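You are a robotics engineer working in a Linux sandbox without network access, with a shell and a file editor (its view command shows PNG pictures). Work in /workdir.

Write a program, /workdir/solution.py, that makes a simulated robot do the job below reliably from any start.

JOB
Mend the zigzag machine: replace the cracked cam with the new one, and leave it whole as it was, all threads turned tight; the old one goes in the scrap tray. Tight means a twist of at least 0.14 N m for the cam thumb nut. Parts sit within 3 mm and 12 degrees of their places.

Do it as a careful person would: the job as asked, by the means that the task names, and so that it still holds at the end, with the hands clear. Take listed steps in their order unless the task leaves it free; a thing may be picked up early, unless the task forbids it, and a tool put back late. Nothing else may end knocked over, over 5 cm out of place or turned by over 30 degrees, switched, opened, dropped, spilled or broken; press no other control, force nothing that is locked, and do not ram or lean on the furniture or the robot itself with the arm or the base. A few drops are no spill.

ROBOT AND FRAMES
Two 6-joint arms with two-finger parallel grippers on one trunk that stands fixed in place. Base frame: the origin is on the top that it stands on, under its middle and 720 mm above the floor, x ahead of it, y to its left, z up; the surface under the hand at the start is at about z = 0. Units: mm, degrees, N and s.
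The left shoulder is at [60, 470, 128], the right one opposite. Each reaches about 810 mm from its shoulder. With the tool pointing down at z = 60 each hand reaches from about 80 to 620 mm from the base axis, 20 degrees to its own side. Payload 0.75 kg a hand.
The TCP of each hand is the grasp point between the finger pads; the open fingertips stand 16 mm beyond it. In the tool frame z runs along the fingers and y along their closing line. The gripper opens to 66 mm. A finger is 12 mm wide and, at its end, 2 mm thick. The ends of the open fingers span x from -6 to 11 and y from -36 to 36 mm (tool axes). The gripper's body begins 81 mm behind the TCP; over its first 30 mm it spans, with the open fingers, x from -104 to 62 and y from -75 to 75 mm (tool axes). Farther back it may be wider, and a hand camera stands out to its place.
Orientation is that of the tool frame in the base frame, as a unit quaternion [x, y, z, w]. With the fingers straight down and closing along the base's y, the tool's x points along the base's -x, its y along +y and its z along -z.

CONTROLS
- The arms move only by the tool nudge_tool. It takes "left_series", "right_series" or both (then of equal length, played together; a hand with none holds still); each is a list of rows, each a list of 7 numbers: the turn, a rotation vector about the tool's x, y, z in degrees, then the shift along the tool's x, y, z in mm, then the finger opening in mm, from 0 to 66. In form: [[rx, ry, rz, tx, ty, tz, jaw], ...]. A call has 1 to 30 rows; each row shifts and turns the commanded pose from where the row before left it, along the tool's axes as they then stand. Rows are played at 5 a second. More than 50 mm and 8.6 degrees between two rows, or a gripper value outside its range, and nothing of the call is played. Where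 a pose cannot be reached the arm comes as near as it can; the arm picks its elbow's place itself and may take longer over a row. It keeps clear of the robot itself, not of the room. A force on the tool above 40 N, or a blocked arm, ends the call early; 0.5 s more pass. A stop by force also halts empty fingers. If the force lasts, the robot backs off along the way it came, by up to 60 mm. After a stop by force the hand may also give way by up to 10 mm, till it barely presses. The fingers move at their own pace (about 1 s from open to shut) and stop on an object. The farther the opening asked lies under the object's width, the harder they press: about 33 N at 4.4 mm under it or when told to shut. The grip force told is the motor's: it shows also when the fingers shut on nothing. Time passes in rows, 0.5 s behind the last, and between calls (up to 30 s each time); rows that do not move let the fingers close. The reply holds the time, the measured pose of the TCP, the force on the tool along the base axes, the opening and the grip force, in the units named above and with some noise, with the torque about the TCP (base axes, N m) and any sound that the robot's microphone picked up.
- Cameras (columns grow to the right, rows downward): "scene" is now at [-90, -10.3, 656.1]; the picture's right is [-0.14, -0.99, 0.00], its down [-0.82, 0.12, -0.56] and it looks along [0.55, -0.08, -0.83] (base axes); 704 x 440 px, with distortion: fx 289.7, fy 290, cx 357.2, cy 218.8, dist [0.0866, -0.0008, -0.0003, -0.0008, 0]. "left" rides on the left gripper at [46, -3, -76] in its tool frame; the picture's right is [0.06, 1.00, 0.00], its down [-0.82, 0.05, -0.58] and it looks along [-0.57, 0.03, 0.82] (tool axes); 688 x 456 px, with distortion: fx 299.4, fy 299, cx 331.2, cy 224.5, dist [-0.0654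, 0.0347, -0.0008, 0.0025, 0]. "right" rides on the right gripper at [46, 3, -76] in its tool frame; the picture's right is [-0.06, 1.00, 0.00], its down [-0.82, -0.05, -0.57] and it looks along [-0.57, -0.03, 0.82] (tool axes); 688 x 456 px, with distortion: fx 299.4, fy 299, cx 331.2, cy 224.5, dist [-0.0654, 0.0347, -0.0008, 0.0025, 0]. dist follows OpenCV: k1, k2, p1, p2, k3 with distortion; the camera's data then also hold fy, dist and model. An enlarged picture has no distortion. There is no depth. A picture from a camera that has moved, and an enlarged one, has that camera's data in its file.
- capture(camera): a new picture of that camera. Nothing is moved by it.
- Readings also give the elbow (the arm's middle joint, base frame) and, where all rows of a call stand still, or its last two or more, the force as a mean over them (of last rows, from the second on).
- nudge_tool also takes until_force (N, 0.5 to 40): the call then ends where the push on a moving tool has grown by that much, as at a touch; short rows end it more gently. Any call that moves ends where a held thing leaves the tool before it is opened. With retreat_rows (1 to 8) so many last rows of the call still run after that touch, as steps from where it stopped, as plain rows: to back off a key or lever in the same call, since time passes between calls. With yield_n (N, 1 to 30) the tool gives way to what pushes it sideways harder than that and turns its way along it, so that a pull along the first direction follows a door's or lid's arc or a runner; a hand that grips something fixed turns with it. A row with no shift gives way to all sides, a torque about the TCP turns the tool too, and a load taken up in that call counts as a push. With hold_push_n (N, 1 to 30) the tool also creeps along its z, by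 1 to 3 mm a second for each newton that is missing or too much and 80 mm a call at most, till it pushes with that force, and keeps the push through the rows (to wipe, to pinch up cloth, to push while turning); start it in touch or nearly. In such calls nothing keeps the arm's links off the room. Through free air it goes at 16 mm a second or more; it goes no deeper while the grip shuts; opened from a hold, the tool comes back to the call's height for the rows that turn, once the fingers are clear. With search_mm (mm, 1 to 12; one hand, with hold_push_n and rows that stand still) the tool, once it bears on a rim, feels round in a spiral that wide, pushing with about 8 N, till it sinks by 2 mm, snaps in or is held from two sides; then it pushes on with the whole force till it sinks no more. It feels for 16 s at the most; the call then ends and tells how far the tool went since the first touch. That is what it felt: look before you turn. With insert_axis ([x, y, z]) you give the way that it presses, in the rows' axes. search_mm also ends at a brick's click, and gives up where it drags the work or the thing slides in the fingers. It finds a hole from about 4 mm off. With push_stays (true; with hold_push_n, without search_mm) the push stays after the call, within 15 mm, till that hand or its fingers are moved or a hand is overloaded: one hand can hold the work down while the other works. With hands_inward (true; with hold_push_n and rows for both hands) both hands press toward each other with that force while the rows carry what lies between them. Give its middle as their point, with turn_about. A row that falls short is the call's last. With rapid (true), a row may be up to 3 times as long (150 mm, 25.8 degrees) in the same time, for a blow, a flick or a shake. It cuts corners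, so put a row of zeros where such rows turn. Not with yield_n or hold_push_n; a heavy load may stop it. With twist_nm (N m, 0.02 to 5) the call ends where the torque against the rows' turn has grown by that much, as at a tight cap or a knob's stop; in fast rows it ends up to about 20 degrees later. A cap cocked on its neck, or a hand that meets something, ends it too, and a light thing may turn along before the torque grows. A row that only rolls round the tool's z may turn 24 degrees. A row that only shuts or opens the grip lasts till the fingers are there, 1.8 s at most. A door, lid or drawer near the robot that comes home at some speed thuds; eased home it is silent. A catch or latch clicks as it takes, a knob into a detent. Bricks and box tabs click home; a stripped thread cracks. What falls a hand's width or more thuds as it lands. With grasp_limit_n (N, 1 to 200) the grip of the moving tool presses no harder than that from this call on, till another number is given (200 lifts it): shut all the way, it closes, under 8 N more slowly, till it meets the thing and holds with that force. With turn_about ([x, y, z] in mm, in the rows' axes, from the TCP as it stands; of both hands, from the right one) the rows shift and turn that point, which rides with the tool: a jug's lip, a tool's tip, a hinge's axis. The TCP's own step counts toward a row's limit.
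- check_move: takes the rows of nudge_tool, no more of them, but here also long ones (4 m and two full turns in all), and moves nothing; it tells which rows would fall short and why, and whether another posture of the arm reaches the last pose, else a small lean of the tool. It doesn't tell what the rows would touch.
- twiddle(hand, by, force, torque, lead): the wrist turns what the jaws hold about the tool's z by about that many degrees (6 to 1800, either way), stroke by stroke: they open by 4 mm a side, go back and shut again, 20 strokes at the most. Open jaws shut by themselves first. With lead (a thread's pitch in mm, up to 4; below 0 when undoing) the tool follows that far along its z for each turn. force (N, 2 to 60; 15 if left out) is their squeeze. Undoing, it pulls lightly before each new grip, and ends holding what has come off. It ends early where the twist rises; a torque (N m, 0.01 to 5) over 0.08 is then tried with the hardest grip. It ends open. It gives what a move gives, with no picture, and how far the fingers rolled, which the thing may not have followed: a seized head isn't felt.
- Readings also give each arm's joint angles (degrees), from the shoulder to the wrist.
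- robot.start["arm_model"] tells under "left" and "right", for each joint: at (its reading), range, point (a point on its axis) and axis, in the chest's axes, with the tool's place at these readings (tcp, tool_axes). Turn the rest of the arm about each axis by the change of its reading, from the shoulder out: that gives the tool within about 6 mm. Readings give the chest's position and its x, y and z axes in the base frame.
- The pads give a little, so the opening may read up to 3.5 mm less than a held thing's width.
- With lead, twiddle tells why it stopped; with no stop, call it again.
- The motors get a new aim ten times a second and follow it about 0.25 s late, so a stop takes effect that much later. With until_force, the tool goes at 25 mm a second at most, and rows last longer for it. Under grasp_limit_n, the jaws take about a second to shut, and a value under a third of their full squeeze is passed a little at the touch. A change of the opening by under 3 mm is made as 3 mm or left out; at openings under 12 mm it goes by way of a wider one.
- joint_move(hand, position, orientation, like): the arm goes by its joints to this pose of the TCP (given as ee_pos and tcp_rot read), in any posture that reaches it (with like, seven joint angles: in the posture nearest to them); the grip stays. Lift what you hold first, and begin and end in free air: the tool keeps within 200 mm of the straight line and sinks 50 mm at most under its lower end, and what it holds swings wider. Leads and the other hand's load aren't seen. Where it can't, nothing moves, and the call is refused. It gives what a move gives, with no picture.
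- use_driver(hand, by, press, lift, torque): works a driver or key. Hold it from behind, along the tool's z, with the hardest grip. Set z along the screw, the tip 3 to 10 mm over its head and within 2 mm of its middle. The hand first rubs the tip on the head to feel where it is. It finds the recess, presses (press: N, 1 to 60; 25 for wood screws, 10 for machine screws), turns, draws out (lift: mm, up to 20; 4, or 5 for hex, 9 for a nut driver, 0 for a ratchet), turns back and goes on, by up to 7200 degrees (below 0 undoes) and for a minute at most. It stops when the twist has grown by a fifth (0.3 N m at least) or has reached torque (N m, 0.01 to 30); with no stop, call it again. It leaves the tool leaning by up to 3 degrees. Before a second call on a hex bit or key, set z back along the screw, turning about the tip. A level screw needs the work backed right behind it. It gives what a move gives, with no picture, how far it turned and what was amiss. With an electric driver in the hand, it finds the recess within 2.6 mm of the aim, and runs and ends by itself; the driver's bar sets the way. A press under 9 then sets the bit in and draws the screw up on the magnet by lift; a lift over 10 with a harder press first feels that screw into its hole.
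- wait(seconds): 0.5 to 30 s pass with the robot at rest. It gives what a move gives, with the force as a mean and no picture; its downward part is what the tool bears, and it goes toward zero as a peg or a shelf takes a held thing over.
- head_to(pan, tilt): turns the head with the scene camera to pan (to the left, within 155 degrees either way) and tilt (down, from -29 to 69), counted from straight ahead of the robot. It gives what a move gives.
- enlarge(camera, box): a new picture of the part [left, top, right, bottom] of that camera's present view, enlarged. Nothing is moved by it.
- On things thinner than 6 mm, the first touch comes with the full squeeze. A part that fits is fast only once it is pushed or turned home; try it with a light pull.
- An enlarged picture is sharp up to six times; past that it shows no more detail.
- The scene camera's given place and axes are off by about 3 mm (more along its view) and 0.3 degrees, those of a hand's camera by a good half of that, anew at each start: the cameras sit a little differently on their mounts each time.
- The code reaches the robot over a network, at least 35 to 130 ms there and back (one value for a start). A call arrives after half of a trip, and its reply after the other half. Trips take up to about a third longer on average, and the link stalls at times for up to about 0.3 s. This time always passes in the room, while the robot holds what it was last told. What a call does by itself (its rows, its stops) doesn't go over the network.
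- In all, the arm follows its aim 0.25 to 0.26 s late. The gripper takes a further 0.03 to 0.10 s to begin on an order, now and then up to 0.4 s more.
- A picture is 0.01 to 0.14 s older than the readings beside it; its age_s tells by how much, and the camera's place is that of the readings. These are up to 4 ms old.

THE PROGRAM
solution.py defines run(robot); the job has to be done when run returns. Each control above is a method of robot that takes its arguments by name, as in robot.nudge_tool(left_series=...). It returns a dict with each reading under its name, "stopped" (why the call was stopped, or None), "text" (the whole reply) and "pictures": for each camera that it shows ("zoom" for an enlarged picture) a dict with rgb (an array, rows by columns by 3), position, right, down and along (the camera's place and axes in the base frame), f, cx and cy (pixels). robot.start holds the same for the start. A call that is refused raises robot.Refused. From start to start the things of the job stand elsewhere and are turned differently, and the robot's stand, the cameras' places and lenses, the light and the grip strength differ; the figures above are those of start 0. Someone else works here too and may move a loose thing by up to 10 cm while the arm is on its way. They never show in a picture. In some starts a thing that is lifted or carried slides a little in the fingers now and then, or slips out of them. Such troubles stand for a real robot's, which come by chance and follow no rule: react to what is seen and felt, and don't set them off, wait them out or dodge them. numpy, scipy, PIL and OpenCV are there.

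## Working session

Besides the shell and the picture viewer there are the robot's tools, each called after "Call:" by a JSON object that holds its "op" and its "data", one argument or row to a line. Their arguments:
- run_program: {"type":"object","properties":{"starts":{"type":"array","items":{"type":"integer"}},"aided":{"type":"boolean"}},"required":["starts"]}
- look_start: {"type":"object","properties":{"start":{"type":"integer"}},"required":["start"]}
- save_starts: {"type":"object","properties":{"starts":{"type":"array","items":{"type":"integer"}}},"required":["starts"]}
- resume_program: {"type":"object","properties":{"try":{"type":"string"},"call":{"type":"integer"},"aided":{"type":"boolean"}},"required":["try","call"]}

Start 0 reads:
clock: 0.0
left_ee_pos: [300.0, 471.1, 324.3]
left_tcp_rot: [-0.001, 1.0, -0.001, -0.008]
left_contact_force: [0.3, 0.3, -0.7]
left_torque: [-0.05, 0.01, 0.01]
left_opening: 65.9
left_grasp_force: 0.0
left_joint angles: [-0.4, -19.1, 0.0, 91.0, 0.1, 109.0, -0.3]
left_elbow: [18.0, 470.0, 431.0]
right_ee_pos: [300.2, -469.1, 324.2]
right_tcp_rot: [0.0, 1.0, -0.001, -0.008]
right_contact_force: [-0.1, -0.3, -0.3]
right_torque: [-0.03, 0.01, -0.03]
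right_opening: 65.9
right_grasp_force: 0.1
right_joint angles: [0.3, -19.1, 0.0, 91.0, -0.1, 109.0, 0.2]
right_elbow: [18.0, -470.1, 431.0]
chest position: [-0.0, 0.2, 127.9]
chest axes: [[1.0, 0.0, 0.0], [0.0, 1.0, 0.0], [0.0, 0.0, 1.0]]
head pan, tilt: [-8.3, 56.2]
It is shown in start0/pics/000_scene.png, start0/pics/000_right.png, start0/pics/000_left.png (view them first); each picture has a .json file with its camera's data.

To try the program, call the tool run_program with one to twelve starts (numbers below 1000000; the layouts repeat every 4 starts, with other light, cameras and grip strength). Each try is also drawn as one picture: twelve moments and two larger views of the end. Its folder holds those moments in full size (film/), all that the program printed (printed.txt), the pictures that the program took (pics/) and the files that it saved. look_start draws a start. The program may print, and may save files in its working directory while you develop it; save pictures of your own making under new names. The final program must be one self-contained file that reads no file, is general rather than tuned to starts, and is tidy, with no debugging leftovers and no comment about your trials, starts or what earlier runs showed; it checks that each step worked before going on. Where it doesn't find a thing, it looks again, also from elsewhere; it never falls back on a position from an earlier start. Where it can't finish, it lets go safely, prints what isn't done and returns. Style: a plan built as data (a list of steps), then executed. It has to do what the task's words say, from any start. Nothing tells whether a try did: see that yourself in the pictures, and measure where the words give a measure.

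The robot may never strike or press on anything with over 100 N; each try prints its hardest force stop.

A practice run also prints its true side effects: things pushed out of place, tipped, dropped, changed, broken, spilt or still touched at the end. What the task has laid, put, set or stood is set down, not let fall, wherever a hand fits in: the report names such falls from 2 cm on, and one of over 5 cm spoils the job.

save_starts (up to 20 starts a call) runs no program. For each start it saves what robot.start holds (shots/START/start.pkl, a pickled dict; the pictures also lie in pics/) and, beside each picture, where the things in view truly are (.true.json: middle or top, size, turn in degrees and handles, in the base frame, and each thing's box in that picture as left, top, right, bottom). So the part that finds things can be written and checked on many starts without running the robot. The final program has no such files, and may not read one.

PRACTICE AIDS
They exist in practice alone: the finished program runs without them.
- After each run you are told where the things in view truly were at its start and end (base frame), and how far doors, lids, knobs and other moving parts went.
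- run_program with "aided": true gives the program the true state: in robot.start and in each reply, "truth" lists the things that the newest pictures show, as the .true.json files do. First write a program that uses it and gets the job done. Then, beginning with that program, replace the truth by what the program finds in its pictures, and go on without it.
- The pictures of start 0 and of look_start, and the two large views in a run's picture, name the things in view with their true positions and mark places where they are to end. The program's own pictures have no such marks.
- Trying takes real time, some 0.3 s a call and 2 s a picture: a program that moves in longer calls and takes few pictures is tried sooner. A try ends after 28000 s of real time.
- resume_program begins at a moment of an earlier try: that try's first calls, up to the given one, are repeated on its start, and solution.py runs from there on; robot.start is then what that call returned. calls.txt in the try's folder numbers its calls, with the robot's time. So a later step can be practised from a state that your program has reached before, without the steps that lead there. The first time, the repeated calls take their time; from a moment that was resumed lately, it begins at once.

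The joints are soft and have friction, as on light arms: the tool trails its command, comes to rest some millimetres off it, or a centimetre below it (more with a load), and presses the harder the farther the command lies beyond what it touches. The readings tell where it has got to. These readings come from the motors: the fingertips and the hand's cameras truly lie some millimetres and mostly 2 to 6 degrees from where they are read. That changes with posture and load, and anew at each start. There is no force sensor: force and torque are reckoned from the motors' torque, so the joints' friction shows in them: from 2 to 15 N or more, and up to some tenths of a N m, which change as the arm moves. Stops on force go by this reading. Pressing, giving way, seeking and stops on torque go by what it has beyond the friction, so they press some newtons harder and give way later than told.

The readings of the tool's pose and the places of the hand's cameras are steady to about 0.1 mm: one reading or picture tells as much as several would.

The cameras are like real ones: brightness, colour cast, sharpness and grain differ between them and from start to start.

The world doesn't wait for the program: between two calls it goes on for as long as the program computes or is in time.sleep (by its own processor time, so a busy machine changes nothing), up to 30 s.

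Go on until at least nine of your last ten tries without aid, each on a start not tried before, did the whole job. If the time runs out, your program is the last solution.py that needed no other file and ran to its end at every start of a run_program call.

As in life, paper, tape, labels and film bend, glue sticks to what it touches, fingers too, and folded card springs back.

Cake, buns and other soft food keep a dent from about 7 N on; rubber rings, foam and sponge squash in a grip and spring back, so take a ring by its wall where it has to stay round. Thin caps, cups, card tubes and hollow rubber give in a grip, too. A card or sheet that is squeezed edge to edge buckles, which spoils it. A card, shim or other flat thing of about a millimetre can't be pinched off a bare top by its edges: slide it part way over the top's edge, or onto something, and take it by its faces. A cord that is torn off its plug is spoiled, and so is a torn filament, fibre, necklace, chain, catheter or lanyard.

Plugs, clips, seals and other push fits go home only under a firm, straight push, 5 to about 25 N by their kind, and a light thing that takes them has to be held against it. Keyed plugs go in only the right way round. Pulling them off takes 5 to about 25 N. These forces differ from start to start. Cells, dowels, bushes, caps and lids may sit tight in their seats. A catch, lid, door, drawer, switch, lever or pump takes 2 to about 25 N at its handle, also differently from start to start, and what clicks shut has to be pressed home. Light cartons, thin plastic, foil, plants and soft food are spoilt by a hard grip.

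```bash
cd /workdir; ls -laR . | head -50; cat start0/pics/*.json; nproc; python3 -c "import cv2, scipy, numpy; print(cv2.__version__, scipy.__version__, numpy.__version__)"
```

```text
.:
total 16
drwxr-xr-x  4 agent agent 4096 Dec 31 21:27 .
drwxr-xr-x 22 root  root  4096 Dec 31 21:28 ..
drwxr-xr-x  2 agent agent 4096 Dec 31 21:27 pics
drwxr-xr-x  3 agent agent 4096 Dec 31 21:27 start0

./pics:
total 8
drwxr-xr-x 2 agent agent 4096 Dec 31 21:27 .
drwxr-xr-x 4 agent agent 4096 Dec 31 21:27 ..

./start0:
total 12
drwxr-xr-x 3 agent agent 4096 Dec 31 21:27 .
drwxr-xr-x 4 agent agent 4096 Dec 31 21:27 ..
drwxr-xr-x 2 agent agent 4096 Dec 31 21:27 pics

./start0/pics:
total 1080
drwxr-xr-x 2 agent agent   4096 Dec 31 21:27 .
drwxr-xr-x 3 agent agent   4096 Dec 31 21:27 ..
-rw-r--r-- 1 agent agent    274 Jan  1  1970 000_left.json
-rw-r--r-- 1 agent agent 311862 Jan  1  1970 000_left.png
-rw-r--r-- 1 agent agent    275 Jan  1  1970 000_right.json
-rw-r--r-- 1 agent agent 408426 Jan  1  1970 000_right.png
-rw-r--r-- 1 agent agent    274 Jan  1  1970 000_scene.json
-rw-r--r-- 1 agent agent 359842 Jan  1  1970 000_scene.png
{"position": [255.1, 468.6, 401.0], "right": [-0.0627, 0.998, -0.0017], "down": [0.8251, 0.0527, 0.5625], "along": [0.5615, 0.0338, -0.8268], "f": 299.4, "cx": 331.2, "cy": 224.5, "fy": 299.0, "dist": [-0.0654, 0.0347, -0.0008, 0.0025, 0], "model": "radial", "age_s": 0.043}{"position": [255.1, -466.4, 401.0], "right": [0.0585, 0.9983, -0.0038], "down": [0.8257, -0.0463, 0.5622], "along": [0.5611, -0.036, -0.827], "f": 299.4, "cx": 331.2, "cy": 224.5, "fy": 299.0, "dist": [-0.0654, 0.0347, -0.0008, 0.0025, 0], "model": "radial", "age_s": 0.045}{"position": [-90.0, -10.3, 656.1], "right": [-0.1448, -0.9895, 0.0], "down": [-0.8225, 0.1204, -0.5559], "along": [0.55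, -0.0805, -0.8313], "f": 289.7, "cx": 357.2, "cy": 218.8, "fy": 290.0, "dist": [0.0866, -0.0008, -0.0003, -0.0008, 0], "model": "radial", "age_s": 0.035}2
4.12.0 1.16.1 2.3.5
```

View /workdir/start0/pics/000_scene.png

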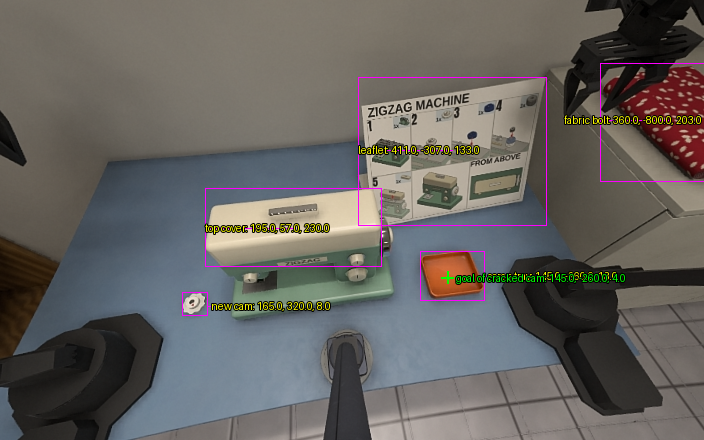

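View /workdir/start0/pics/000_right.png

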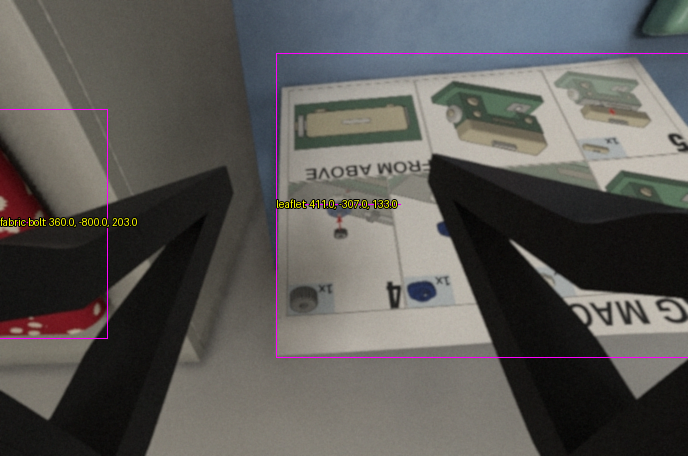

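View /workdir/start0/pics/000_left.png

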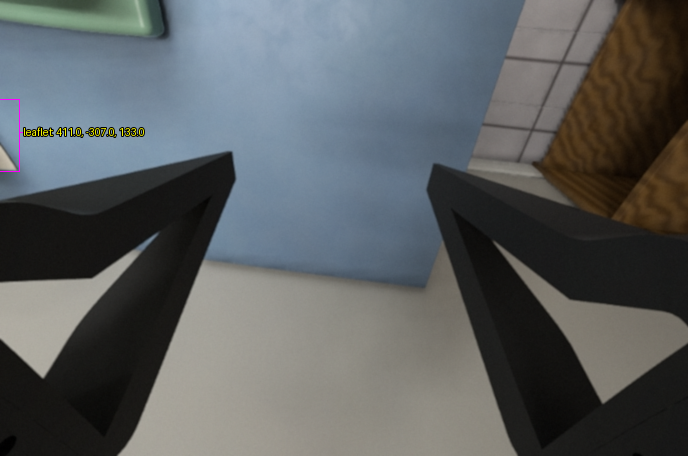

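Call:
{"op": "save_starts", "data": {
  "starts": [0,1,2,3,4,5,6,7,8,9,10,11,12,13,14,15,16,17,18,19]
}}

```text
shots/0: start.pkl, pics/000_scene.true.json, pics/000_right.true.json, pics/000_left.true.json
shots/1: start.pkl, pics/000_scene.true.json, pics/000_right.true.json, pics/000_left.true.json
shots/2: start.pkl, pics/000_scene.true.json, pics/000_right.true.json, pics/000_left.true.json
shots/3: start.pkl, pics/000_scene.true.json, pics/000_right.true.json, pics/000_left.true.json
shots/4: start.pkl, pics/000_scene.true.json, pics/000_right.true.json, pics/000_left.true.json
shots/5: start.pkl, pics/000_scene.true.json, pics/000_right.true.json, pics/000_left.true.json
shots/6: start.pkl, pics/000_scene.true.json, pics/000_right.true.json, pics/000_left.true.json
shots/7: start.pkl, pics/000_scene.true.json, pics/000_right.true.json, pics/000_left.true.json
shots/8: start.pkl, pics/000_scene.true.json, pics/000_right.true.json, pics/000_left.true.json
shots/9: start.pkl, pics/000_scene.true.json, pics/000_right.true.json, pics/000_left.true.json
shots/10: start.pkl, pics/000_scene.true.json, pics/000_right.true.json, pics/000_left.true.json
shots/11: start.pkl, pics/000_scene.true.json, pics/000_right.true.json, pics/000_left.true.json
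shots/12: start.pkl, pics/000_scene.true.json, pics/000_right.true.json, pics/000_left.true.json
shots/13: start.pkl, pics/000_scene.true.json, pics/000_right.true.json, pics/000_left.true.json
shots/14: start.pkl, pics/000_scene.true.json, pics/000_right.true.json, pics/000_left.true.json
shots/15: start.pkl, pics/000_scene.true.json, pics/000_right.true.json, pics/000_left.true.json
shots/16: start.pkl, pics/000_scene.true.json, pics/000_right.true.json, pics/000_left.true.json
shots/17: start.pkl, pics/000_scene.true.json, pics/000_right.true.json, pics/000_left.true.json
shots/18: start.pkl, pics/000_scene.true.json, pics/000_right.true.json, pics/000_left.true.json
shots/19: start.pkl, pics/000_scene.true.json, pics/000_right.true.json, pics/000_left.true.json
```

Call:
{"op": "look_start", "data": {
  "start": 1
}}

```text
clock: 0.0
left_ee_pos: [300.1, 470.0, 324.4]
left_tcp_rot: [0.004, 1.0, 0.001, -0.008]
left_contact_force: [-0.4, -0.7, 0.1]
left_torque: [0.0, 0.02, -0.02]
left_opening: 66.0
left_grasp_force: 0.1
left_joint angles: [0.1, -19.1, 0.0, 91.1, -0.1, 109.0, -0.3]
left_elbow: [18.0, 470.0, 431.0]
right_ee_pos: [300.3, -469.3, 324.0]
right_tcp_rot: [-0.004, 1.0, -0.001, -0.008]
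right_contact_force: [-0.2, 0.2, -0.2]
right_torque: [-0.02, -0.02, -0.02]
right_opening: 66.0
right_grasp_force: 0.0
right_joint angles: [0.2, -19.1, 0.0, 91.0, -0.1, 109.0, -0.3]
right_elbow: [18.0, -470.0, 431.0]
chest position: [0.2, 0.1, 128.1]
chest axes: [[1.0, 0.0, 0.0], [0.0, 1.0, 0.0], [0.0, 0.0, 1.0]]
head pan, tilt: [-2.3, 52.6]
pictures: runs/002_start1/pics/000_scene.png, runs/002_start1/pics/000_right.png, runs/002_start1/pics/000_left.png
```

```bash
cd /workdir; ls; ls shots shots/0 shots/0/pics; cat shots/0/pics/*scene*.true.json
```

```text
pics
runs
shots
start0
shots:
0
1
10
11
12
13
14
15
16
17
18
19
2
3
4
5
6
7
8
9

shots/0:
pics
start.pkl

shots/0/pics:
000_left.json
000_left.png
000_left.true.json
000_right.json
000_right.png
000_right.true.json
000_scene.json
000_scene.png
000_scene.true.json
{"time_s": 0.0, "things": [{"name": "new cam", "centre": [165.0, 320.0, 8.0], "size": [45.0, 45.0, 16.0], "yaw": -65.0, "tilt": 0, "foot_top_z": [0.0, 16.0], "box": [182, 292, 207, 315]}, {"name": "top cover", "centre": [195.0, 57.0, 230.0], "size": [285.0, 90.0, 80.0], "yaw": -90.0, "tilt": 0, "foot_top_z": [190.0, 270.0], "box": [205, 188, 381, 266]}, {"name": "scrap tray", "top": [145.0, -260.0, 4.0], "size": [108.0, 88.0], "yaw": -90.0}, {"name": "leaflet", "centre": [411.0, -307.0, 133.0], "size": [420.0, 193.0, 265.0], "yaw": -86.0, "tilt": 0, "foot_top_z": [0.0, 265.0], "box": [358, 77, 546, 225]}, {"name": "fabric bolt", "centre": [360.0, -800.0, 203.0], "size": [190.0, 300.0, 45.0], "yaw": -91.0, "tilt": 0, "foot_top_z": [180.0, 225.0], "box": [600, 63, 741, 181]}, {"name": "scrap tray", "centre": [145.0, -260.0, 13.0], "size": [120.0, 100.0, 25.0], "yaw": -90.0, "tilt": 0, "foot_top_z": [0.0, 25.0], "box": [420, 251, 484, 300]}]}
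```

```bash
cd /workdir; python3 -c "
import json,pickle
for s in range(20):
    d=json.load(open(f'shots/{s}/pics/000_scene.true.json'))
    print(s)
    for t in d['things']:
        print('   ',{k:v for k,v in t.items() if k not in ('box',)})
    if s==7: break
st=pickle.load(open('shots/0/start.pkl','rb'))
for k,v in st.items():
    if k!='pictures': print(k,':',v)
print({k:{kk:(vv if kk!='rgb' else vv.shape) for kk,vv in v.items()} for k,v in st['pictures'].items()})
"
python3 -c "
from PIL import Image
ims=[Image.open(f'/workdir/shots/{s}/pics/000_scene.png') for s in range(8)]
W,H=ims[0].size
m=Image.new('RGB',(W*2,H*4))
for i,im in enumerate(ims): m.paste(im,((i%2)*W,(i//2)*H))
m.save('/workdir/pics/m0.png')
"
```

```text
0
    {'name': 'new cam', 'centre': [165.0, 320.0, 8.0], 'size': [45.0, 45.0, 16.0], 'yaw': -65.0, 'tilt': 0, 'foot_top_z': [0.0, 16.0]}
    {'name': 'top cover', 'centre': [195.0, 57.0, 230.0], 'size': [285.0, 90.0, 80.0], 'yaw': -90.0, 'tilt': 0, 'foot_top_z': [190.0, 270.0]}
    {'name': 'scrap tray', 'top': [145.0, -260.0, 4.0], 'size': [108.0, 88.0], 'yaw': -90.0}
    {'name': 'leaflet', 'centre': [411.0, -307.0, 133.0], 'size': [420.0, 193.0, 265.0], 'yaw': -86.0, 'tilt': 0, 'foot_top_z': [0.0, 265.0]}
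    {'name': 'fabric bolt', 'centre': [360.0, -800.0, 203.0], 'size': [190.0, 300.0, 45.0], 'yaw': -91.0, 'tilt': 0, 'foot_top_z': [180.0, 225.0]}
    {'name': 'scrap tray', 'centre': [145.0, -260.0, 13.0], 'size': [120.0, 100.0, 25.0], 'yaw': -90.0, 'tilt': 0, 'foot_top_z': [0.0, 25.0]}
1
    {'name': 'new cam', 'centre': [165.0, 320.0, 8.0], 'size': [45.0, 45.0, 16.0], 'yaw': -65.0, 'tilt': 0, 'foot_top_z': [0.0, 16.0]}
    {'name': 'top cover', 'centre': [195.0, 57.0, 230.0], 'size': [285.0, 90.0, 80.0], 'yaw': -90.0, 'tilt': 0, 'foot_top_z': [190.0, 270.0]}
    {'name': 'scrap tray', 'top': [145.0, -260.0, 4.0], 'size': [108.0, 88.0], 'yaw': -90.0}
    {'name': 'leaflet', 'centre': [425.0, -315.0, 133.0], 'size': [420.0, 193.0, 265.0], 'yaw': -81.0, 'tilt': 0, 'foot_top_z': [0.0, 265.0]}
    {'name': 'fabric bolt', 'centre': [360.0, -800.0, 203.0], 'size': [190.0, 300.0, 45.0], 'yaw': -91.0, 'tilt': 0, 'foot_top_z': [180.0, 225.0]}
    {'name': 'scrap tray', 'centre': [145.0, -260.0, 13.0], 'size': [120.0, 100.0, 25.0], 'yaw': -90.0, 'tilt': 0, 'foot_top_z': [0.0, 25.0]}
2
    {'name': 'new cam', 'centre': [165.0, 320.0, 8.0], 'size': [45.0, 45.0, 16.0], 'yaw': -65.0, 'tilt': 0, 'foot_top_z': [0.0, 16.0]}
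    {'name': 'top cover', 'centre': [195.0, 57.0, 230.0], 'size': [285.0, 90.0, 80.0], 'yaw': -90.0, 'tilt': 0, 'foot_top_z': [190.0, 270.0]}
    {'name': 'scrap tray', 'top': [145.0, -260.0, 4.0], 'size': [108.0, 88.0], 'yaw': -90.0}
    {'name': 'leaflet', 'centre': [464.0, -315.0, 133.0], 'size': [420.0, 193.0, 265.0], 'yaw': -74.0, 'tilt': 0, 'foot_top_z': [0.0, 265.0]}
    {'name': 'fabric bolt', 'centre': [360.0, -800.0, 203.0], 'size': [190.0, 300.0, 45.0], 'yaw': -91.0, 'tilt': 0, 'foot_top_z': [180.0, 225.0]}
    {'name': 'scrap tray', 'centre': [145.0, -260.0, 13.0], 'size': [120.0, 100.0, 25.0], 'yaw': -90.0, 'tilt': 0, 'foot_top_z': [0.0, 25.0]}
3
    {'name': 'new cam', 'centre': [165.0, 320.0, 8.0], 'size': [45.0, 45.0, 16.0], 'yaw': -65.0, 'tilt': 0, 'foot_top_z': [0.0, 16.0]}
    {'name': 'top cover', 'centre': [195.0, 57.0, 230.0], 'size': [285.0, 90.0, 80.0], 'yaw': -90.0, 'tilt': 0, 'foot_top_z': [190.0, 270.0]}
    {'name': 'scrap tray', 'top': [145.0, -260.0, 4.0], 'size': [108.0, 88.0], 'yaw': -90.0}
    {'name': 'leaflet', 'centre': [427.0, -336.0, 133.0], 'size': [420.0, 193.0, 265.0], 'yaw': -93.0, 'tilt': 0, 'foot_top_z': [0.0, 265.0]}
    {'name': 'fabric bolt', 'centre': [360.0, -800.0, 203.0], 'size': [190.0, 300.0, 45.0], 'yaw': -91.0, 'tilt': 0, 'foot_top_z': [180.0, 225.0]}
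    {'name': 'scrap tray', 'centre': [145.0, -260.0, 13.0], 'size': [120.0, 100.0, 25.0], 'yaw': -90.0, 'tilt': 0, 'foot_top_z': [0.0, 25.0]}
4
    {'name': 'new cam', 'centre': [165.0, 320.0, 8.0], 'size': [45.0, 45.0, 16.0], 'yaw': -65.0, 'tilt': 0, 'foot_top_z': [0.0, 16.0]}
    {'name': 'top cover', 'centre': [195.0, 57.0, 230.0], 'size': [285.0, 90.0, 80.0], 'yaw': -90.0, 'tilt': 0, 'foot_top_z': [190.0, 270.0]}
    {'name': 'scrap tray', 'top': [145.0, -260.0, 4.0], 'size': [108.0, 88.0], 'yaw': -90.0}
    {'name': 'leaflet', 'centre': [411.0, -307.0, 133.0], 'size': [420.0, 193.0, 265.0], 'yaw': -86.0, 'tilt': 0, 'foot_top_z': [0.0, 265.0]}
    {'name': 'fabric bolt', 'centre': [360.0, -800.0, 203.0], 'size': [190.0, 300.0, 45.0], 'yaw': -91.0, 'tilt': 0, 'foot_top_z': [180.0, 225.0]}
    {'name': 'scrap tray', 'centre': [145.0, -260.0, 13.0], 'size': [120.0, 100.0, 25.0], 'yaw': -90.0, 'tilt': 0, 'foot_top_z': [0.0, 25.0]}
5
    {'name': 'new cam', 'centre': [165.0, 320.0, 8.0], 'size': [45.0, 45.0, 16.0], 'yaw': -65.0, 'tilt': 0, 'foot_top_z': [0.0, 16.0]}
    {'name': 'top cover', 'centre': [195.0, 57.0, 230.0], 'size': [285.0, 90.0, 80.0], 'yaw': -90.0, 'tilt': 0, 'foot_top_z': [190.0, 270.0]}
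    {'name': 'scrap tray', 'top': [145.0, -260.0, 4.0], 'size': [108.0, 88.0], 'yaw': -90.0}
    {'name': 'leaflet', 'centre': [425.0, -315.0, 133.0], 'size': [420.0, 193.0, 265.0], 'yaw': -81.0, 'tilt': 0, 'foot_top_z': [0.0, 265.0]}
    {'name': 'fabric bolt', 'centre': [360.0, -800.0, 203.0], 'size': [190.0, 300.0, 45.0], 'yaw': -91.0, 'tilt': 0, 'foot_top_z': [180.0, 225.0]}
    {'name': 'scrap tray', 'centre': [145.0, -260.0, 13.0], 'size': [120.0, 100.0, 25.0], 'yaw': -90.0, 'tilt': 0, 'foot_top_z': [0.0, 25.0]}
6
    {'name': 'new cam', 'centre': [165.0, 320.0, 8.0], 'size': [45.0, 45.0, 16.0], 'yaw': -65.0, 'tilt': 0, 'foot_top_z': [0.0, 16.0]}
    {'name': 'top cover', 'centre': [195.0, 57.0, 230.0], 'size': [285.0, 90.0, 80.0], 'yaw': -90.0, 'tilt': 0, 'foot_top_z': [190.0, 270.0]}
    {'name': 'scrap tray', 'top': [145.0, -260.0, 4.0], 'size': [108.0, 88.0], 'yaw': -90.0}
    {'name': 'leaflet', 'centre': [464.0, -315.0, 133.0], 'size': [420.0, 193.0, 265.0], 'yaw': -74.0, 'tilt': 0, 'foot_top_z': [0.0, 265.0]}
    {'name': 'fabric bolt', 'centre': [360.0, -800.0, 203.0], 'size': [190.0, 300.0, 45.0], 'yaw': -91.0, 'tilt': 0, 'foot_top_z': [180.0, 225.0]}
    {'name': 'scrap tray', 'centre': [145.0, -260.0, 13.0], 'size': [120.0, 100.0, 25.0], 'yaw': -90.0, 'tilt': 0, 'foot_top_z': [0.0, 25.0]}
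7
    {'name': 'new cam', 'centre': [165.0, 320.0, 8.0], 'size': [45.0, 45.0, 16.0], 'yaw': -65.0, 'tilt': 0, 'foot_top_z': [0.0, 16.0]}
    {'name': 'top cover', 'centre': [195.0, 57.0, 230.0], 'size': [285.0, 90.0, 80.0], 'yaw': -90.0, 'tilt': 0, 'foot_top_z': [190.0, 270.0]}
    {'name': 'scrap tray', 'top': [145.0, -260.0, 4.0], 'size': [108.0, 88.0], 'yaw': -90.0}
    {'name': 'leaflet', 'centre': [427.0, -336.0, 133.0], 'size': [420.0, 193.0, 265.0], 'yaw': -93.0, 'tilt': 0, 'foot_top_z': [0.0, 265.0]}
    {'name': 'fabric bolt', 'centre': [360.0, -800.0, 203.0], 'size': [190.0, 300.0, 45.0], 'yaw': -91.0, 'tilt': 0, 'foot_top_z': [180.0, 225.0]}
    {'name': 'scrap tray', 'centre': [145.0, -260.0, 13.0], 'size': [120.0, 100.0, 25.0], 'yaw': -90.0, 'tilt': 0, 'foot_top_z': [0.0, 25.0]}
stopped : None
text : clock: 0.0
left_ee_pos: [300.0, 471.1, 324.3]
left_tcp_rot: [-0.001, 1.0, -0.001, -0.008]
left_contact_force: [0.3, 0.3, -0.7]
left_torque: [-0.05, 0.01, 0.01]
left_opening: 65.9
left_grasp_force: 0.0
left_joint angles: [-0.4, -19.1, 0.0, 91.0, 0.1, 109.0, -0.3]
left_elbow: [18.0, 470.0, 431.0]
right_ee_pos: [300.2, -469.1, 324.2]
right_tcp_rot: [0.0, 1.0, -0.001, -0.008]
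right_contact_force: [-0.1, -0.3, -0.3]
right_torque: [-0.03, 0.01, -0.03]
right_opening: 65.9
right_grasp_force: 0.1
right_joint angles: [0.3, -19.1, 0.0, 91.0, -0.1, 109.0, 0.2]
right_elbow: [18.0, -470.1, 431.0]
chest position: [-0.0, 0.2, 127.9]
chest axes: [[1.0, 0.0, 0.0], [0.0, 1.0, 0.0], [0.0, 0.0, 1.0]]
head pan, tilt: [-8.3, 56.2]
clock : 0.0
left_ee_pos : [300.0, 471.1, 324.3]
left_tcp_rot : [-0.001, 1.0, -0.001, -0.008]
left_contact_force : [0.3, 0.3, -0.7]
left_torque : [-0.05, 0.01, 0.01]
left_opening : 65.9
left_grasp_force : 0.0
left_joint angles : [-0.4, -19.1, 0.0, 91.0, 0.1, 109.0, -0.3]
left_elbow : [18.0, 470.0, 431.0]
right_ee_pos : [300.2, -469.1, 324.2]
right_tcp_rot : [0.0, 1.0, -0.001, -0.008]
right_contact_force : [-0.1, -0.3, -0.3]
right_torque : [-0.03, 0.01, -0.03]
right_opening : 65.9
right_grasp_force : 0.1
right_joint angles : [0.3, -19.1, 0.0, 91.0, -0.1, 109.0, 0.2]
right_elbow : [18.0, -470.1, 431.0]
chest position : [-0.0, 0.2, 127.9]
chest axes : [[1.0, 0.0, 0.0], [0.0, 1.0, 0.0], [0.0, 0.0, 1.0]]
head pan, tilt : [-8.3, 56.2]
arm_model : {'left': {'at': [-0.35, -19.09, 0.01, 91.02, 0.07, 109.0, -0.28], 'range': [[-175.0, 175.0], [-104.0, 70.0], [0.0, 0.0], [2.0, 178.0], [-175.0, 175.0], [-105.0, 126.0], [-175.0, 175.0]], 'point': [[60.0, 470.0, -48.0], [60.0, 470.0, 0.0], [60.0, 470.0, 0.0], [18.2, 469.7, 303.0], [208.3, 470.9, 365.0], [303.4, 471.5, 396.0], [301.7, 471.4, 291.3]], 'axis': [[0.0, 0.0, -1.0], [-0.0061, 1.0, 0.0], [0.0, 0.0, 0.0], [-0.0061, 1.0, 0.0], [-0.9507, -0.0058, -0.3101], [-0.0058, 1.0, -0.0011], [0.0163, 0.0012, 0.9999]], 'slides': [False, False, False, False, False, False, False], 'tcp': [300.2, 471.2, 196.3], 'tool_axes': [[-0.9999, -0.0016, 0.0155], [-0.0017, 1.0, -0.0012], [-0.0155, -0.0012, -0.9999]]}, 'right':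 {'at': [0.26, -19.06, 0.0, 91.02, -0.08, 109.02, 0.2], 'range': [[-175.0, 175.0], [-104.0, 70.0], [0.0, 0.0], [2.0, 178.0], [-175.0, 175.0], [-105.0, 126.0], [-175.0, 175.0]], 'point': [[60.0, -470.0, -48.0], [60.0, -470.0, 0.0], [60.0, -470.0, 0.0], [18.3, -470.2, 303.0], [208.5, -469.3, 365.0], [303.6, -468.9, 396.0], [301.8, -469.1, 291.2]], 'axis': [[0.0, 0.0, 1.0], [-0.0045, 1.0, 0.0], [0.0, 0.0, 0.0], [-0.0045, 1.0, 0.0], [0.9508, 0.0043, 0.3097], [-0.004, 1.0, -0.0014], [-0.017, -0.0014, -0.9999]], 'slides': [False, False, False, False, False, False, False], 'tcp': [300.3, -469.2, 196.2], 'tool_axes': [[-0.9999, 0.0002, 0.0162], [0.0002, 1.0, -0.0014], [-0.0162, -0.0014, -0.9999]]}}
{'scene': {'position': array([-90. , -10.3, 656.1]), 'right': array([-0.1448, -0.9895,  0.    ]), 'down': array([-0.8225,  0.1204, -0.5559]), 'along': array([ 0.55  , -0.0805, -0.8313]), 'f': 289.7, 'cx': 357.2, 'cy': 218.8, 'fy': 290.0, 'dist': array([ 0.0866, -0.0008, -0.0003, -0.0008,  0.    ]), 'model': 'radial', 'age_s': 0.035, 'rgb': (440, 704, 3)}, 'right': {'position': array([ 255.1, -466.4,  401. ]), 'right': array([ 0.0585,  0.9983, -0.0038]), 'down': array([ 0.8257, -0.0463,  0.5622]), 'along': array([ 0.5611, -0.036 , -0.827 ]), 'f': 299.4, 'cx': 331.2, 'cy': 224.5, 'fy': 299.0, 'dist': array([-0.0654,  0.0347, -0.0008,  0.0025,  0.    ]), 'model': 'radial', 'age_s': 0.045, 'rgb': (456, 688, 3)}, 'left': {'position': array([255.1, 468.6, 401. ]), 'right': array([-0.0627,  0.998 , -0.0017]), 'down': array([0.8251, 0.0527, 0.5625]), 'along': array([ 0.5615,  0.0338, -0.8268]), 'f': 299.4, 'cx': 331.2, 'cy': 224.5, 'fy': 299.0, 'dist': array([-0.0654,  0.0347, -0.0008,  0.0025,  0.    ]), 'model': 'radial', 'age_s': 0.043, 'rgb': (456, 688, 3)}}
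```

View /workdir/pics/m0.png

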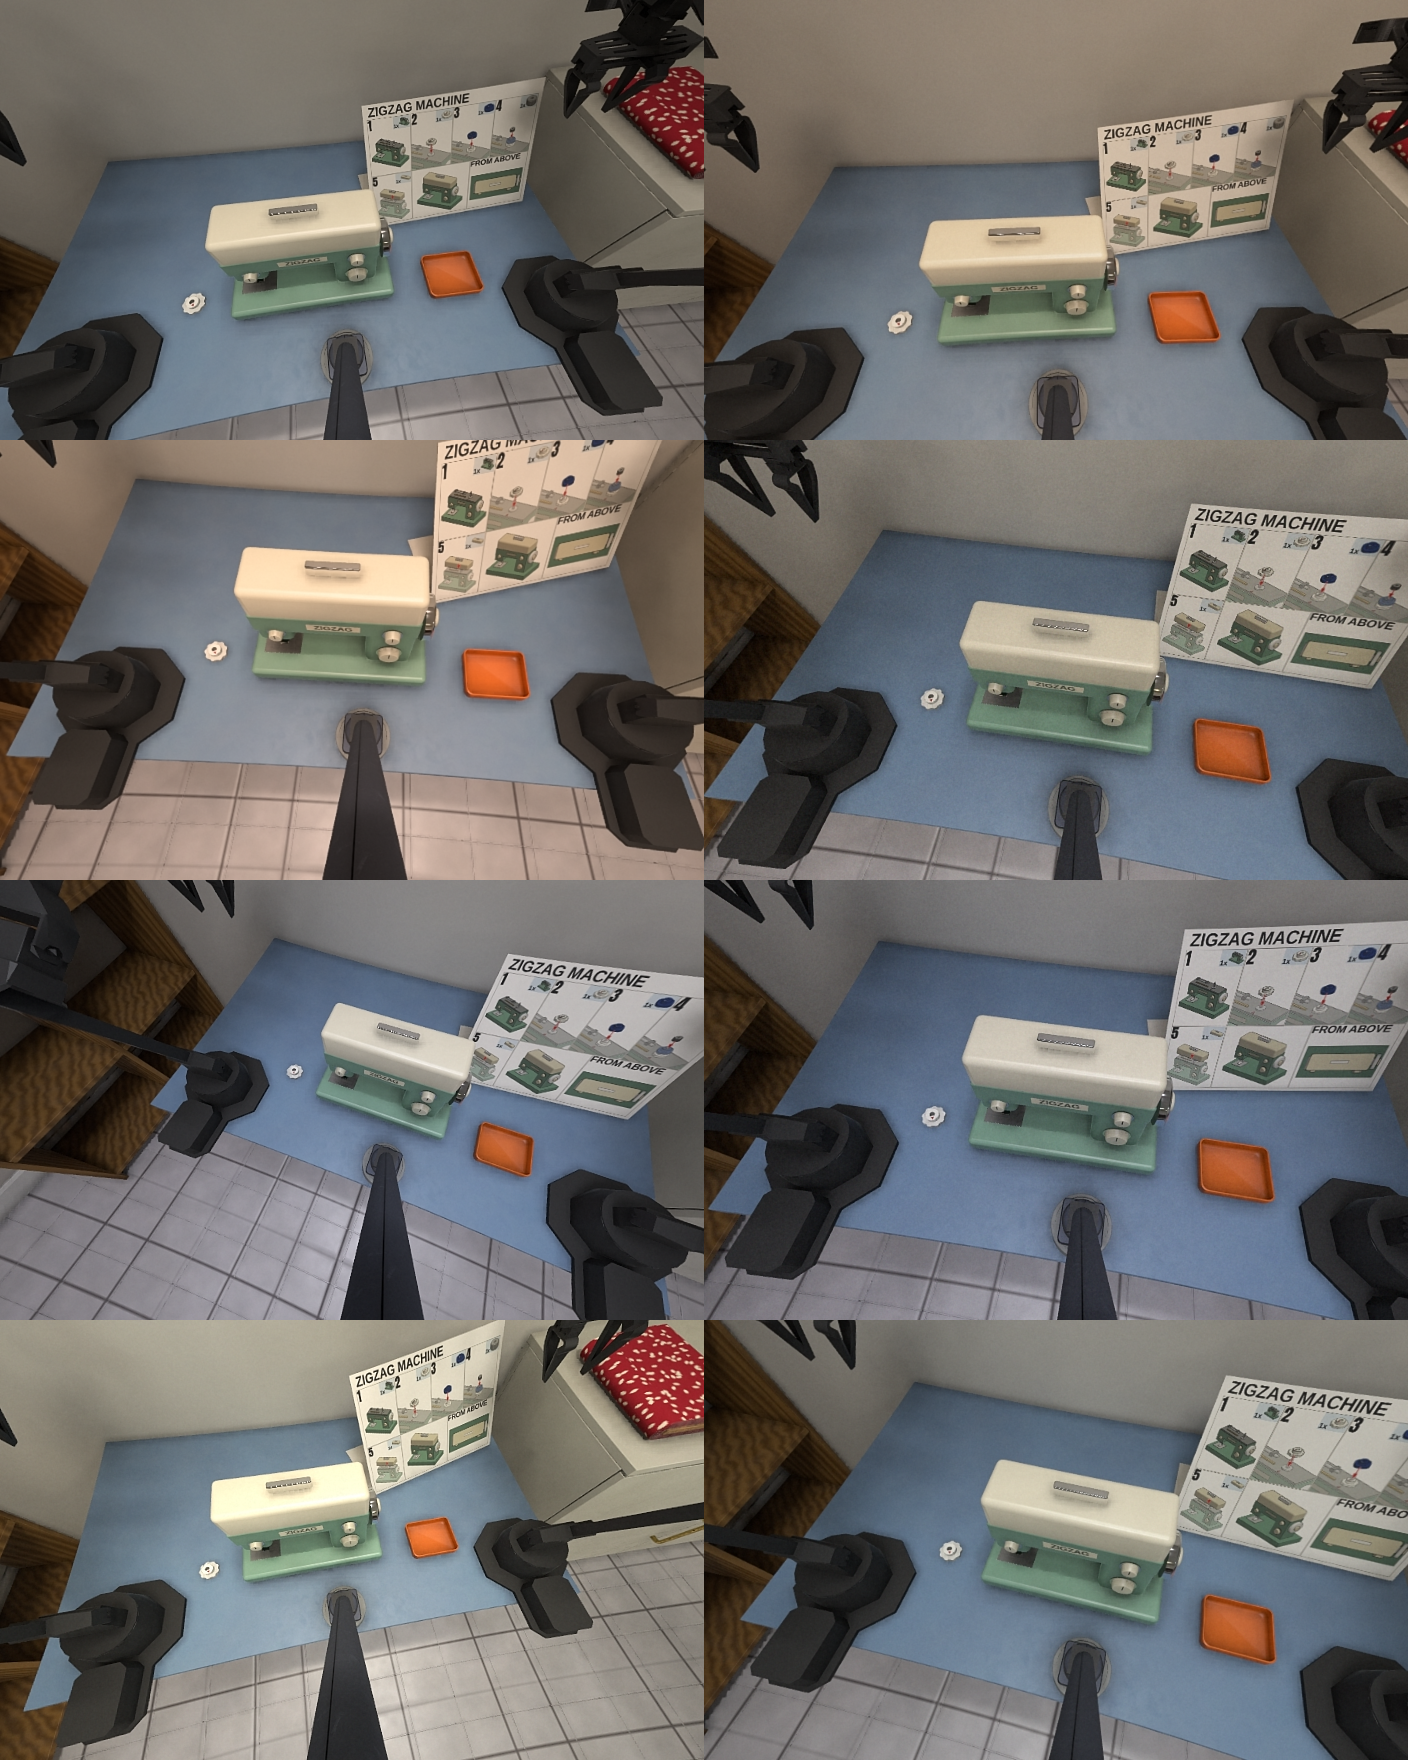

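```bash
cd /workdir; cat > solution.py <<'EOF'
import numpy as np, pickle
from PIL import Image
def proj(c,p):
    d=np.array(p)-c['position']; x=d@c['right']/(d@c['along']); y=d@c['down']/(d@c['along'])
    r=x*x+y*y; k=1+c['dist'][0]*r+c['dist'][1]*r*r
    return c['f']*x*k+c['cx'],c['f']*y*k+c['cy']
def run(robot):
    print(robot.start.get('truth'))
    r=robot.head_to(pan=-25,tilt=45)
    print(r['text'])
    r=robot.capture(camera='scene')
    c=r['pictures']['scene']
    for p,w in [((425,-320,150),110),((425,-220,170),55),((425,-400,170),55),((425,-300,170),55),((380,-240,60),55),((380,-400,60),55),((165,320,8),25),((195,57,230),130),((195,57,260),50)]:
        u,v=proj(c,p)
        h=w*440/704
        try:
            z=robot.enlarge(camera='scene',box=[int(u-w),int(v-h),int(u+w),int(v+h)])
            print(z['text'], {k:(v if k!='rgb' else v.shape) for k,v in z['pictures']['zoom'].items()})
        except robot.Refused as e: print(e)
EOF
```

```text
(no output)
```

Call:
{"op": "run_program", "data": {
  "starts": [2],
  "aided": true
}}

```text
start 2: the program ran to its end; ended at 3 s after 11 calls; force stops 0; side effects: none; picture: runs/003_start2/film.png
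truly, at the start (base frame, mm): new cam middle [165.0, 320.0, 8.0], turned -65.0 degrees; top cover middle [195.0, 57.0, 230.0], turned -90.0 degrees; scrap tray top [145.0, -260.0, 4.0], turned -90.0 degrees; leaflet middle [464.0, -315.0, 133.0], turned -74.0 degrees; fabric bolt middle [360.0, -800.0, 203.0], turned -91.0 degrees; scrap tray middle [145.0, -260.0, 13.0], turned -90.0 degrees
truly, at the end (base frame, mm): top cover middle [195.0, 57.0, 230.0], turned -90.0 degrees; scrap tray top [145.0, -260.0, 4.0], turned -90.0 degrees; leaflet middle [464.0, -315.0, 133.0], turned -74.0 degrees; fabric bolt middle [360.0, -800.0, 203.0], turned -91.0 degrees; scrap tray middle [145.0, -260.0, 13.0], turned -90.0 degrees
0], [0.0, 1.0, 0.0], [0.0, 0.0, 1.0]]
head pan, tilt: [-24.9, 45.1]
3.22 times; it has an f, cx and cy of its own {'position': array([-86.3, -34.2, 670.9]), 'right': array([-0.4209, -0.9071,  0.    ]), 'down': array([-0.6427,  0.2982, -0.7057]), 'along': array([ 0.6401, -0.2971, -0.7085]), 'f': 1049.0, 'cx': 296.1, 'cy': 283.5, 'age_s': 0.095, 'rgb': (442, 704, 3)}
6.42 times; it has an f, cx and cy of its own {'position': array([-86.3, -34.2, 670.9]), 'right': array([-0.421 , -0.9071,  0.    ]), 'down': array([-0.6427,  0.2982, -0.7057]), 'along': array([ 0.6401, -0.2971, -0.7085]), 'f': 2093.2, 'cx': 487.0, 'cy': 312.1, 'age_s': 0.099, 'rgb': (442, 704, 3)}
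6.43 times; it has an f, cx and cy of its own {'position': array([-86.3, -34.2, 670.9]), 'right': array([-0.421 , -0.9071,  0.    ]), 'down': array([-0.6427,  0.2982, -0.7057]), 'along': array([ 0.6401, -0.2971, -0.7085]), 'f': 2095.6, 'cx': 47.1, 'cy': 446.5, 'age_s': 0.105, 'rgb': (442, 704, 3)}
6.42 times; it has an f, cx and cy of its own {'position': array([-86.3, -34.2, 670.9]), 'right': array([-0.421 , -0.9071,  0.    ]), 'down': array([-0.6427,  0.2982, -0.7057]), 'along': array([ 0.6401, -0.2971, -0.7085]), 'f': 2090.6, 'cx': 282.8, 'cy': 372.6, 'age_s': 0.102, 'rgb': (442, 704, 3)}
6.42 times; it has an f, cx and cy of its own {'position': array([-86.3, -34.2, 670.9]), 'right': array([-0.421 , -0.9071,  0.    ]), 'down': array([-0.6427,  0.2982, -0.7057]), 'along': array([ 0.6401, -0.2971, -0.7085]), 'f': 2090.6, 'cx': 378.6, 'cy': 40.6, 'age_s': 0.109, 'rgb': (442, 704, 3)}
6.45 times; it has an f, cx and cy of its own {'position': array([-86.3, -34.2, 670.9]), 'right': array([-0.421 , -0.9071,  0.    ]), 'down': array([-0.6427,  0.2982, -0.7057]), 'along': array([ 0.6401, -0.2971, -0.7085]), 'f': 2102.6, 'cx': 20.5, 'cy': 168.0, 'age_s': 0.105, 'rgb': (442, 704, 3)}
486 is not a number from 0 to 440
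2.78 times; it has an f, cx and cy of its own {'position': array([-86.3, -34.2, 670.9]), 'right': array([-0.421 , -0.9071,  0.    ]), 'down': array([-0.6427,  0.2982, -0.7057]), 'along': array([ 0.6401, -0.2971, -0.7085]), 'f': 905.3, 'cx': 733.9, 'cy': -82.2, 'age_s': 0.109, 'rgb': (442, 704, 3)}
7.18 times; it has an f, cx and cy of its own {'position': array([-86.3, -34.2, 670.9]), 'right': array([-0.421 , -0.9071,  0.    ]), 'down': array([-0.6427,  0.2982, -0.7057]), 'along': array([ 0.6401, -0.2971, -0.7085]), 'f': 2339.3, 'cx': 1411.3, 'cy': -493.1, 'age_s': 0.105, 'rgb': (442, 704, 3)}
```

```bash
cd /workdir; ls runs/003_start2 runs/003_start2/pics; cat > mont.py <<'EOF'
import sys
from PIL import Image, ImageDraw
def mont(files,out,cols=2,scale=1.0,label=True):
    ims=[Image.open(f).convert('RGB') for f in files]
    W=int(max(i.size[0] for i in ims)*scale);H=int(max(i.size[1] for i in ims)*scale)
    rows=(len(ims)+cols-1)//cols
    m=Image.new('RGB',(W*cols,H*rows))
    for i,im in enumerate(ims):
        im=im.resize((int(im.size[0]*scale),int(im.size[1]*scale)),Image.LANCZOS)
        if label: ImageDraw.Draw(im).text((3,3),'/'.join(files[i].split('/')[-3:]).replace('/pics',''),fill=(255,255,0))
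        m.paste(im,((i%cols)*W,(i//cols)*H))
    m.save(out)
if __name__=='__main__':
    mont(sys.argv[4:],sys.argv[1],int(sys.argv[2]),float(sys.argv[3]))
EOF
python3 mont.py pics/m.png 2 1 runs/003_start2/pics/*zoom*.png; head -c 3000 runs/003_start2/printed.txt
```

```text
runs/003_start2:
calls.txt
film
film.png
pics
printed.txt
solution.py

runs/003_start2/pics:
000_left.json
000_left.png
000_right.json
000_right.png
000_scene.json
000_scene.png
002_scene.json
002_scene.png
003_zoom.json
003_zoom.png
004_zoom.json
004_zoom.png
005_zoom.json
005_zoom.png
006_zoom.json
006_zoom.png
007_zoom.json
007_zoom.png
008_zoom.json
008_zoom.png
009_zoom.json
009_zoom.png
010_zoom.json
010_zoom.png
[{'name': 'new cam', 'centre': [165.0, 320.0, 8.0], 'size': [45.0, 45.0, 16.0], 'yaw': -65.0, 'tilt': 0, 'foot_top_z': [0.0, 16.0]}, {'name': 'top cover', 'centre': [195.0, 57.0, 230.0], 'size': [285.0, 90.0, 80.0], 'yaw': -90.0, 'tilt': 0, 'foot_top_z': [190.0, 270.0]}, {'name': 'scrap tray', 'top': [145.0, -260.0, 4.0], 'size': [108.0, 88.0], 'yaw': -90.0}, {'name': 'leaflet', 'centre': [464.0, -315.0, 133.0], 'size': [420.0, 193.0, 265.0], 'yaw': -74.0, 'tilt': 0, 'foot_top_z': [0.0, 265.0]}, {'name': 'fabric bolt', 'centre': [360.0, -800.0, 203.0], 'size': [190.0, 300.0, 45.0], 'yaw': -91.0, 'tilt': 0, 'foot_top_z': [180.0, 225.0]}, {'name': 'scrap tray', 'centre': [145.0, -260.0, 13.0], 'size': [120.0, 100.0, 25.0], 'yaw': -90.0, 'tilt': 0, 'foot_top_z': [0.0, 25.0]}]
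clock: 1.4
left_ee_pos: [300.5, 470.1, 323.8]
left_tcp_rot: [-0.002, 1.0, 0.001, -0.009]
left_contact_force: [0.1, 0.9, 0.9]
left_torque: [-0.06, 0.14, 0.0]
left_opening: 66.1
left_grasp_force: 0.0
left_joint angles: [0.1, -19.0, 0.0, 91.1, -0.1, 109.0, 0.2]
left_elbow: [18.1, 469.9, 431.0]
right_ee_pos: [300.4, -470.4, 324.5]
right_tcp_rot: [-0.002, 1.0, 0.0, -0.008]
right_contact_force: [0.1, 0.9, -0.4]
right_torque: [-0.06, 0.1, -0.04]
right_opening: 66.1
right_grasp_force: 0.1
right_joint angles: [0.0, -19.0, 0.0, 91.0, 0.0, 109.0, -0.3]
right_elbow: [18.0, -470.1, 431.0]
chest position: [0.1, -0.2, 128.1]
chest axes: [[1.0, 0.0, 0.0], [0.0, 1.0, 0.0], [0.0, 0.0, 1.0]]
head pan, tilt: [-24.9, 45.1]
3.22 times; it has an f, cx and cy of its own {'position': array([-86.3, -34.2, 670.9]), 'right': array([-0.4209, -0.9071,  0.    ]), 'down': array([-0.6427,  0.2982, -0.7057]), 'along': array([ 0.6401, -0.2971, -0.7085]), 'f': 1049.0, 'cx': 296.1, 'cy': 283.5, 'age_s': 0.095, 'rgb': (442, 704, 3)}
6.42 times; it has an f, cx and cy of its own {'position': array([-86.3, -34.2, 670.9]), 'right': array([-0.421 , -0.9071,  0.    ]), 'down': array([-0.6427,  0.2982, -0.7057]), 'along': array([ 0.6401, -0.2971, -0.7085]), 'f': 2093.2, 'cx': 487.0, 'cy': 312.1, 'age_s': 0.099, 'rgb': (442, 704, 3)}
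6.43 times; it has an f, cx and cy of its own {'position': array([-86.3, -34.2, 670.9]), 'right': array([-0.421 , -0.9071,  0.    ]), 'down': array([-0.6427,  0.2982, -0.7057]), 'along': array([ 0.6401, -0.2971, -0.7085]), 'f': 2095.6, 'cx': 47.1, 'cy': 446.5, 'age_s': 0.105, 'rgb': (442, 704, 3)}
6.42 times; it has an f, cx and cy of its own {'position': array([-86.3, -34.2, 670.9]), 'right': array([-0.421 , -0.9071,  0.    ]), 'down': array([-0.6427,  0.2982, -0.7057]), 'along': array([ 0.6401, -0.2971, -0.7085]), 'f': 2090.6, 'cx': 282.8, 'cy': 372.6, 'age_s': 0.102, 'rgb': (442, 704, 3)}
6.42 times; it has an f, cx and cy of its own {'position': array([-86.3, -34.2, 670.9]), 'right': array([-0.421 , -0.9071,  0.    ]), 'down': array([-0.6427,  0.2982, -0.7057]), 'along': array([ 0.6401, -0.2971, -0.7085]), 'f': 2090.6, 'cx': 378.6, 'cy': 40.6, 'age_s': 0.109, 'rgb': (442, 704, 3)}
6.45 t
```

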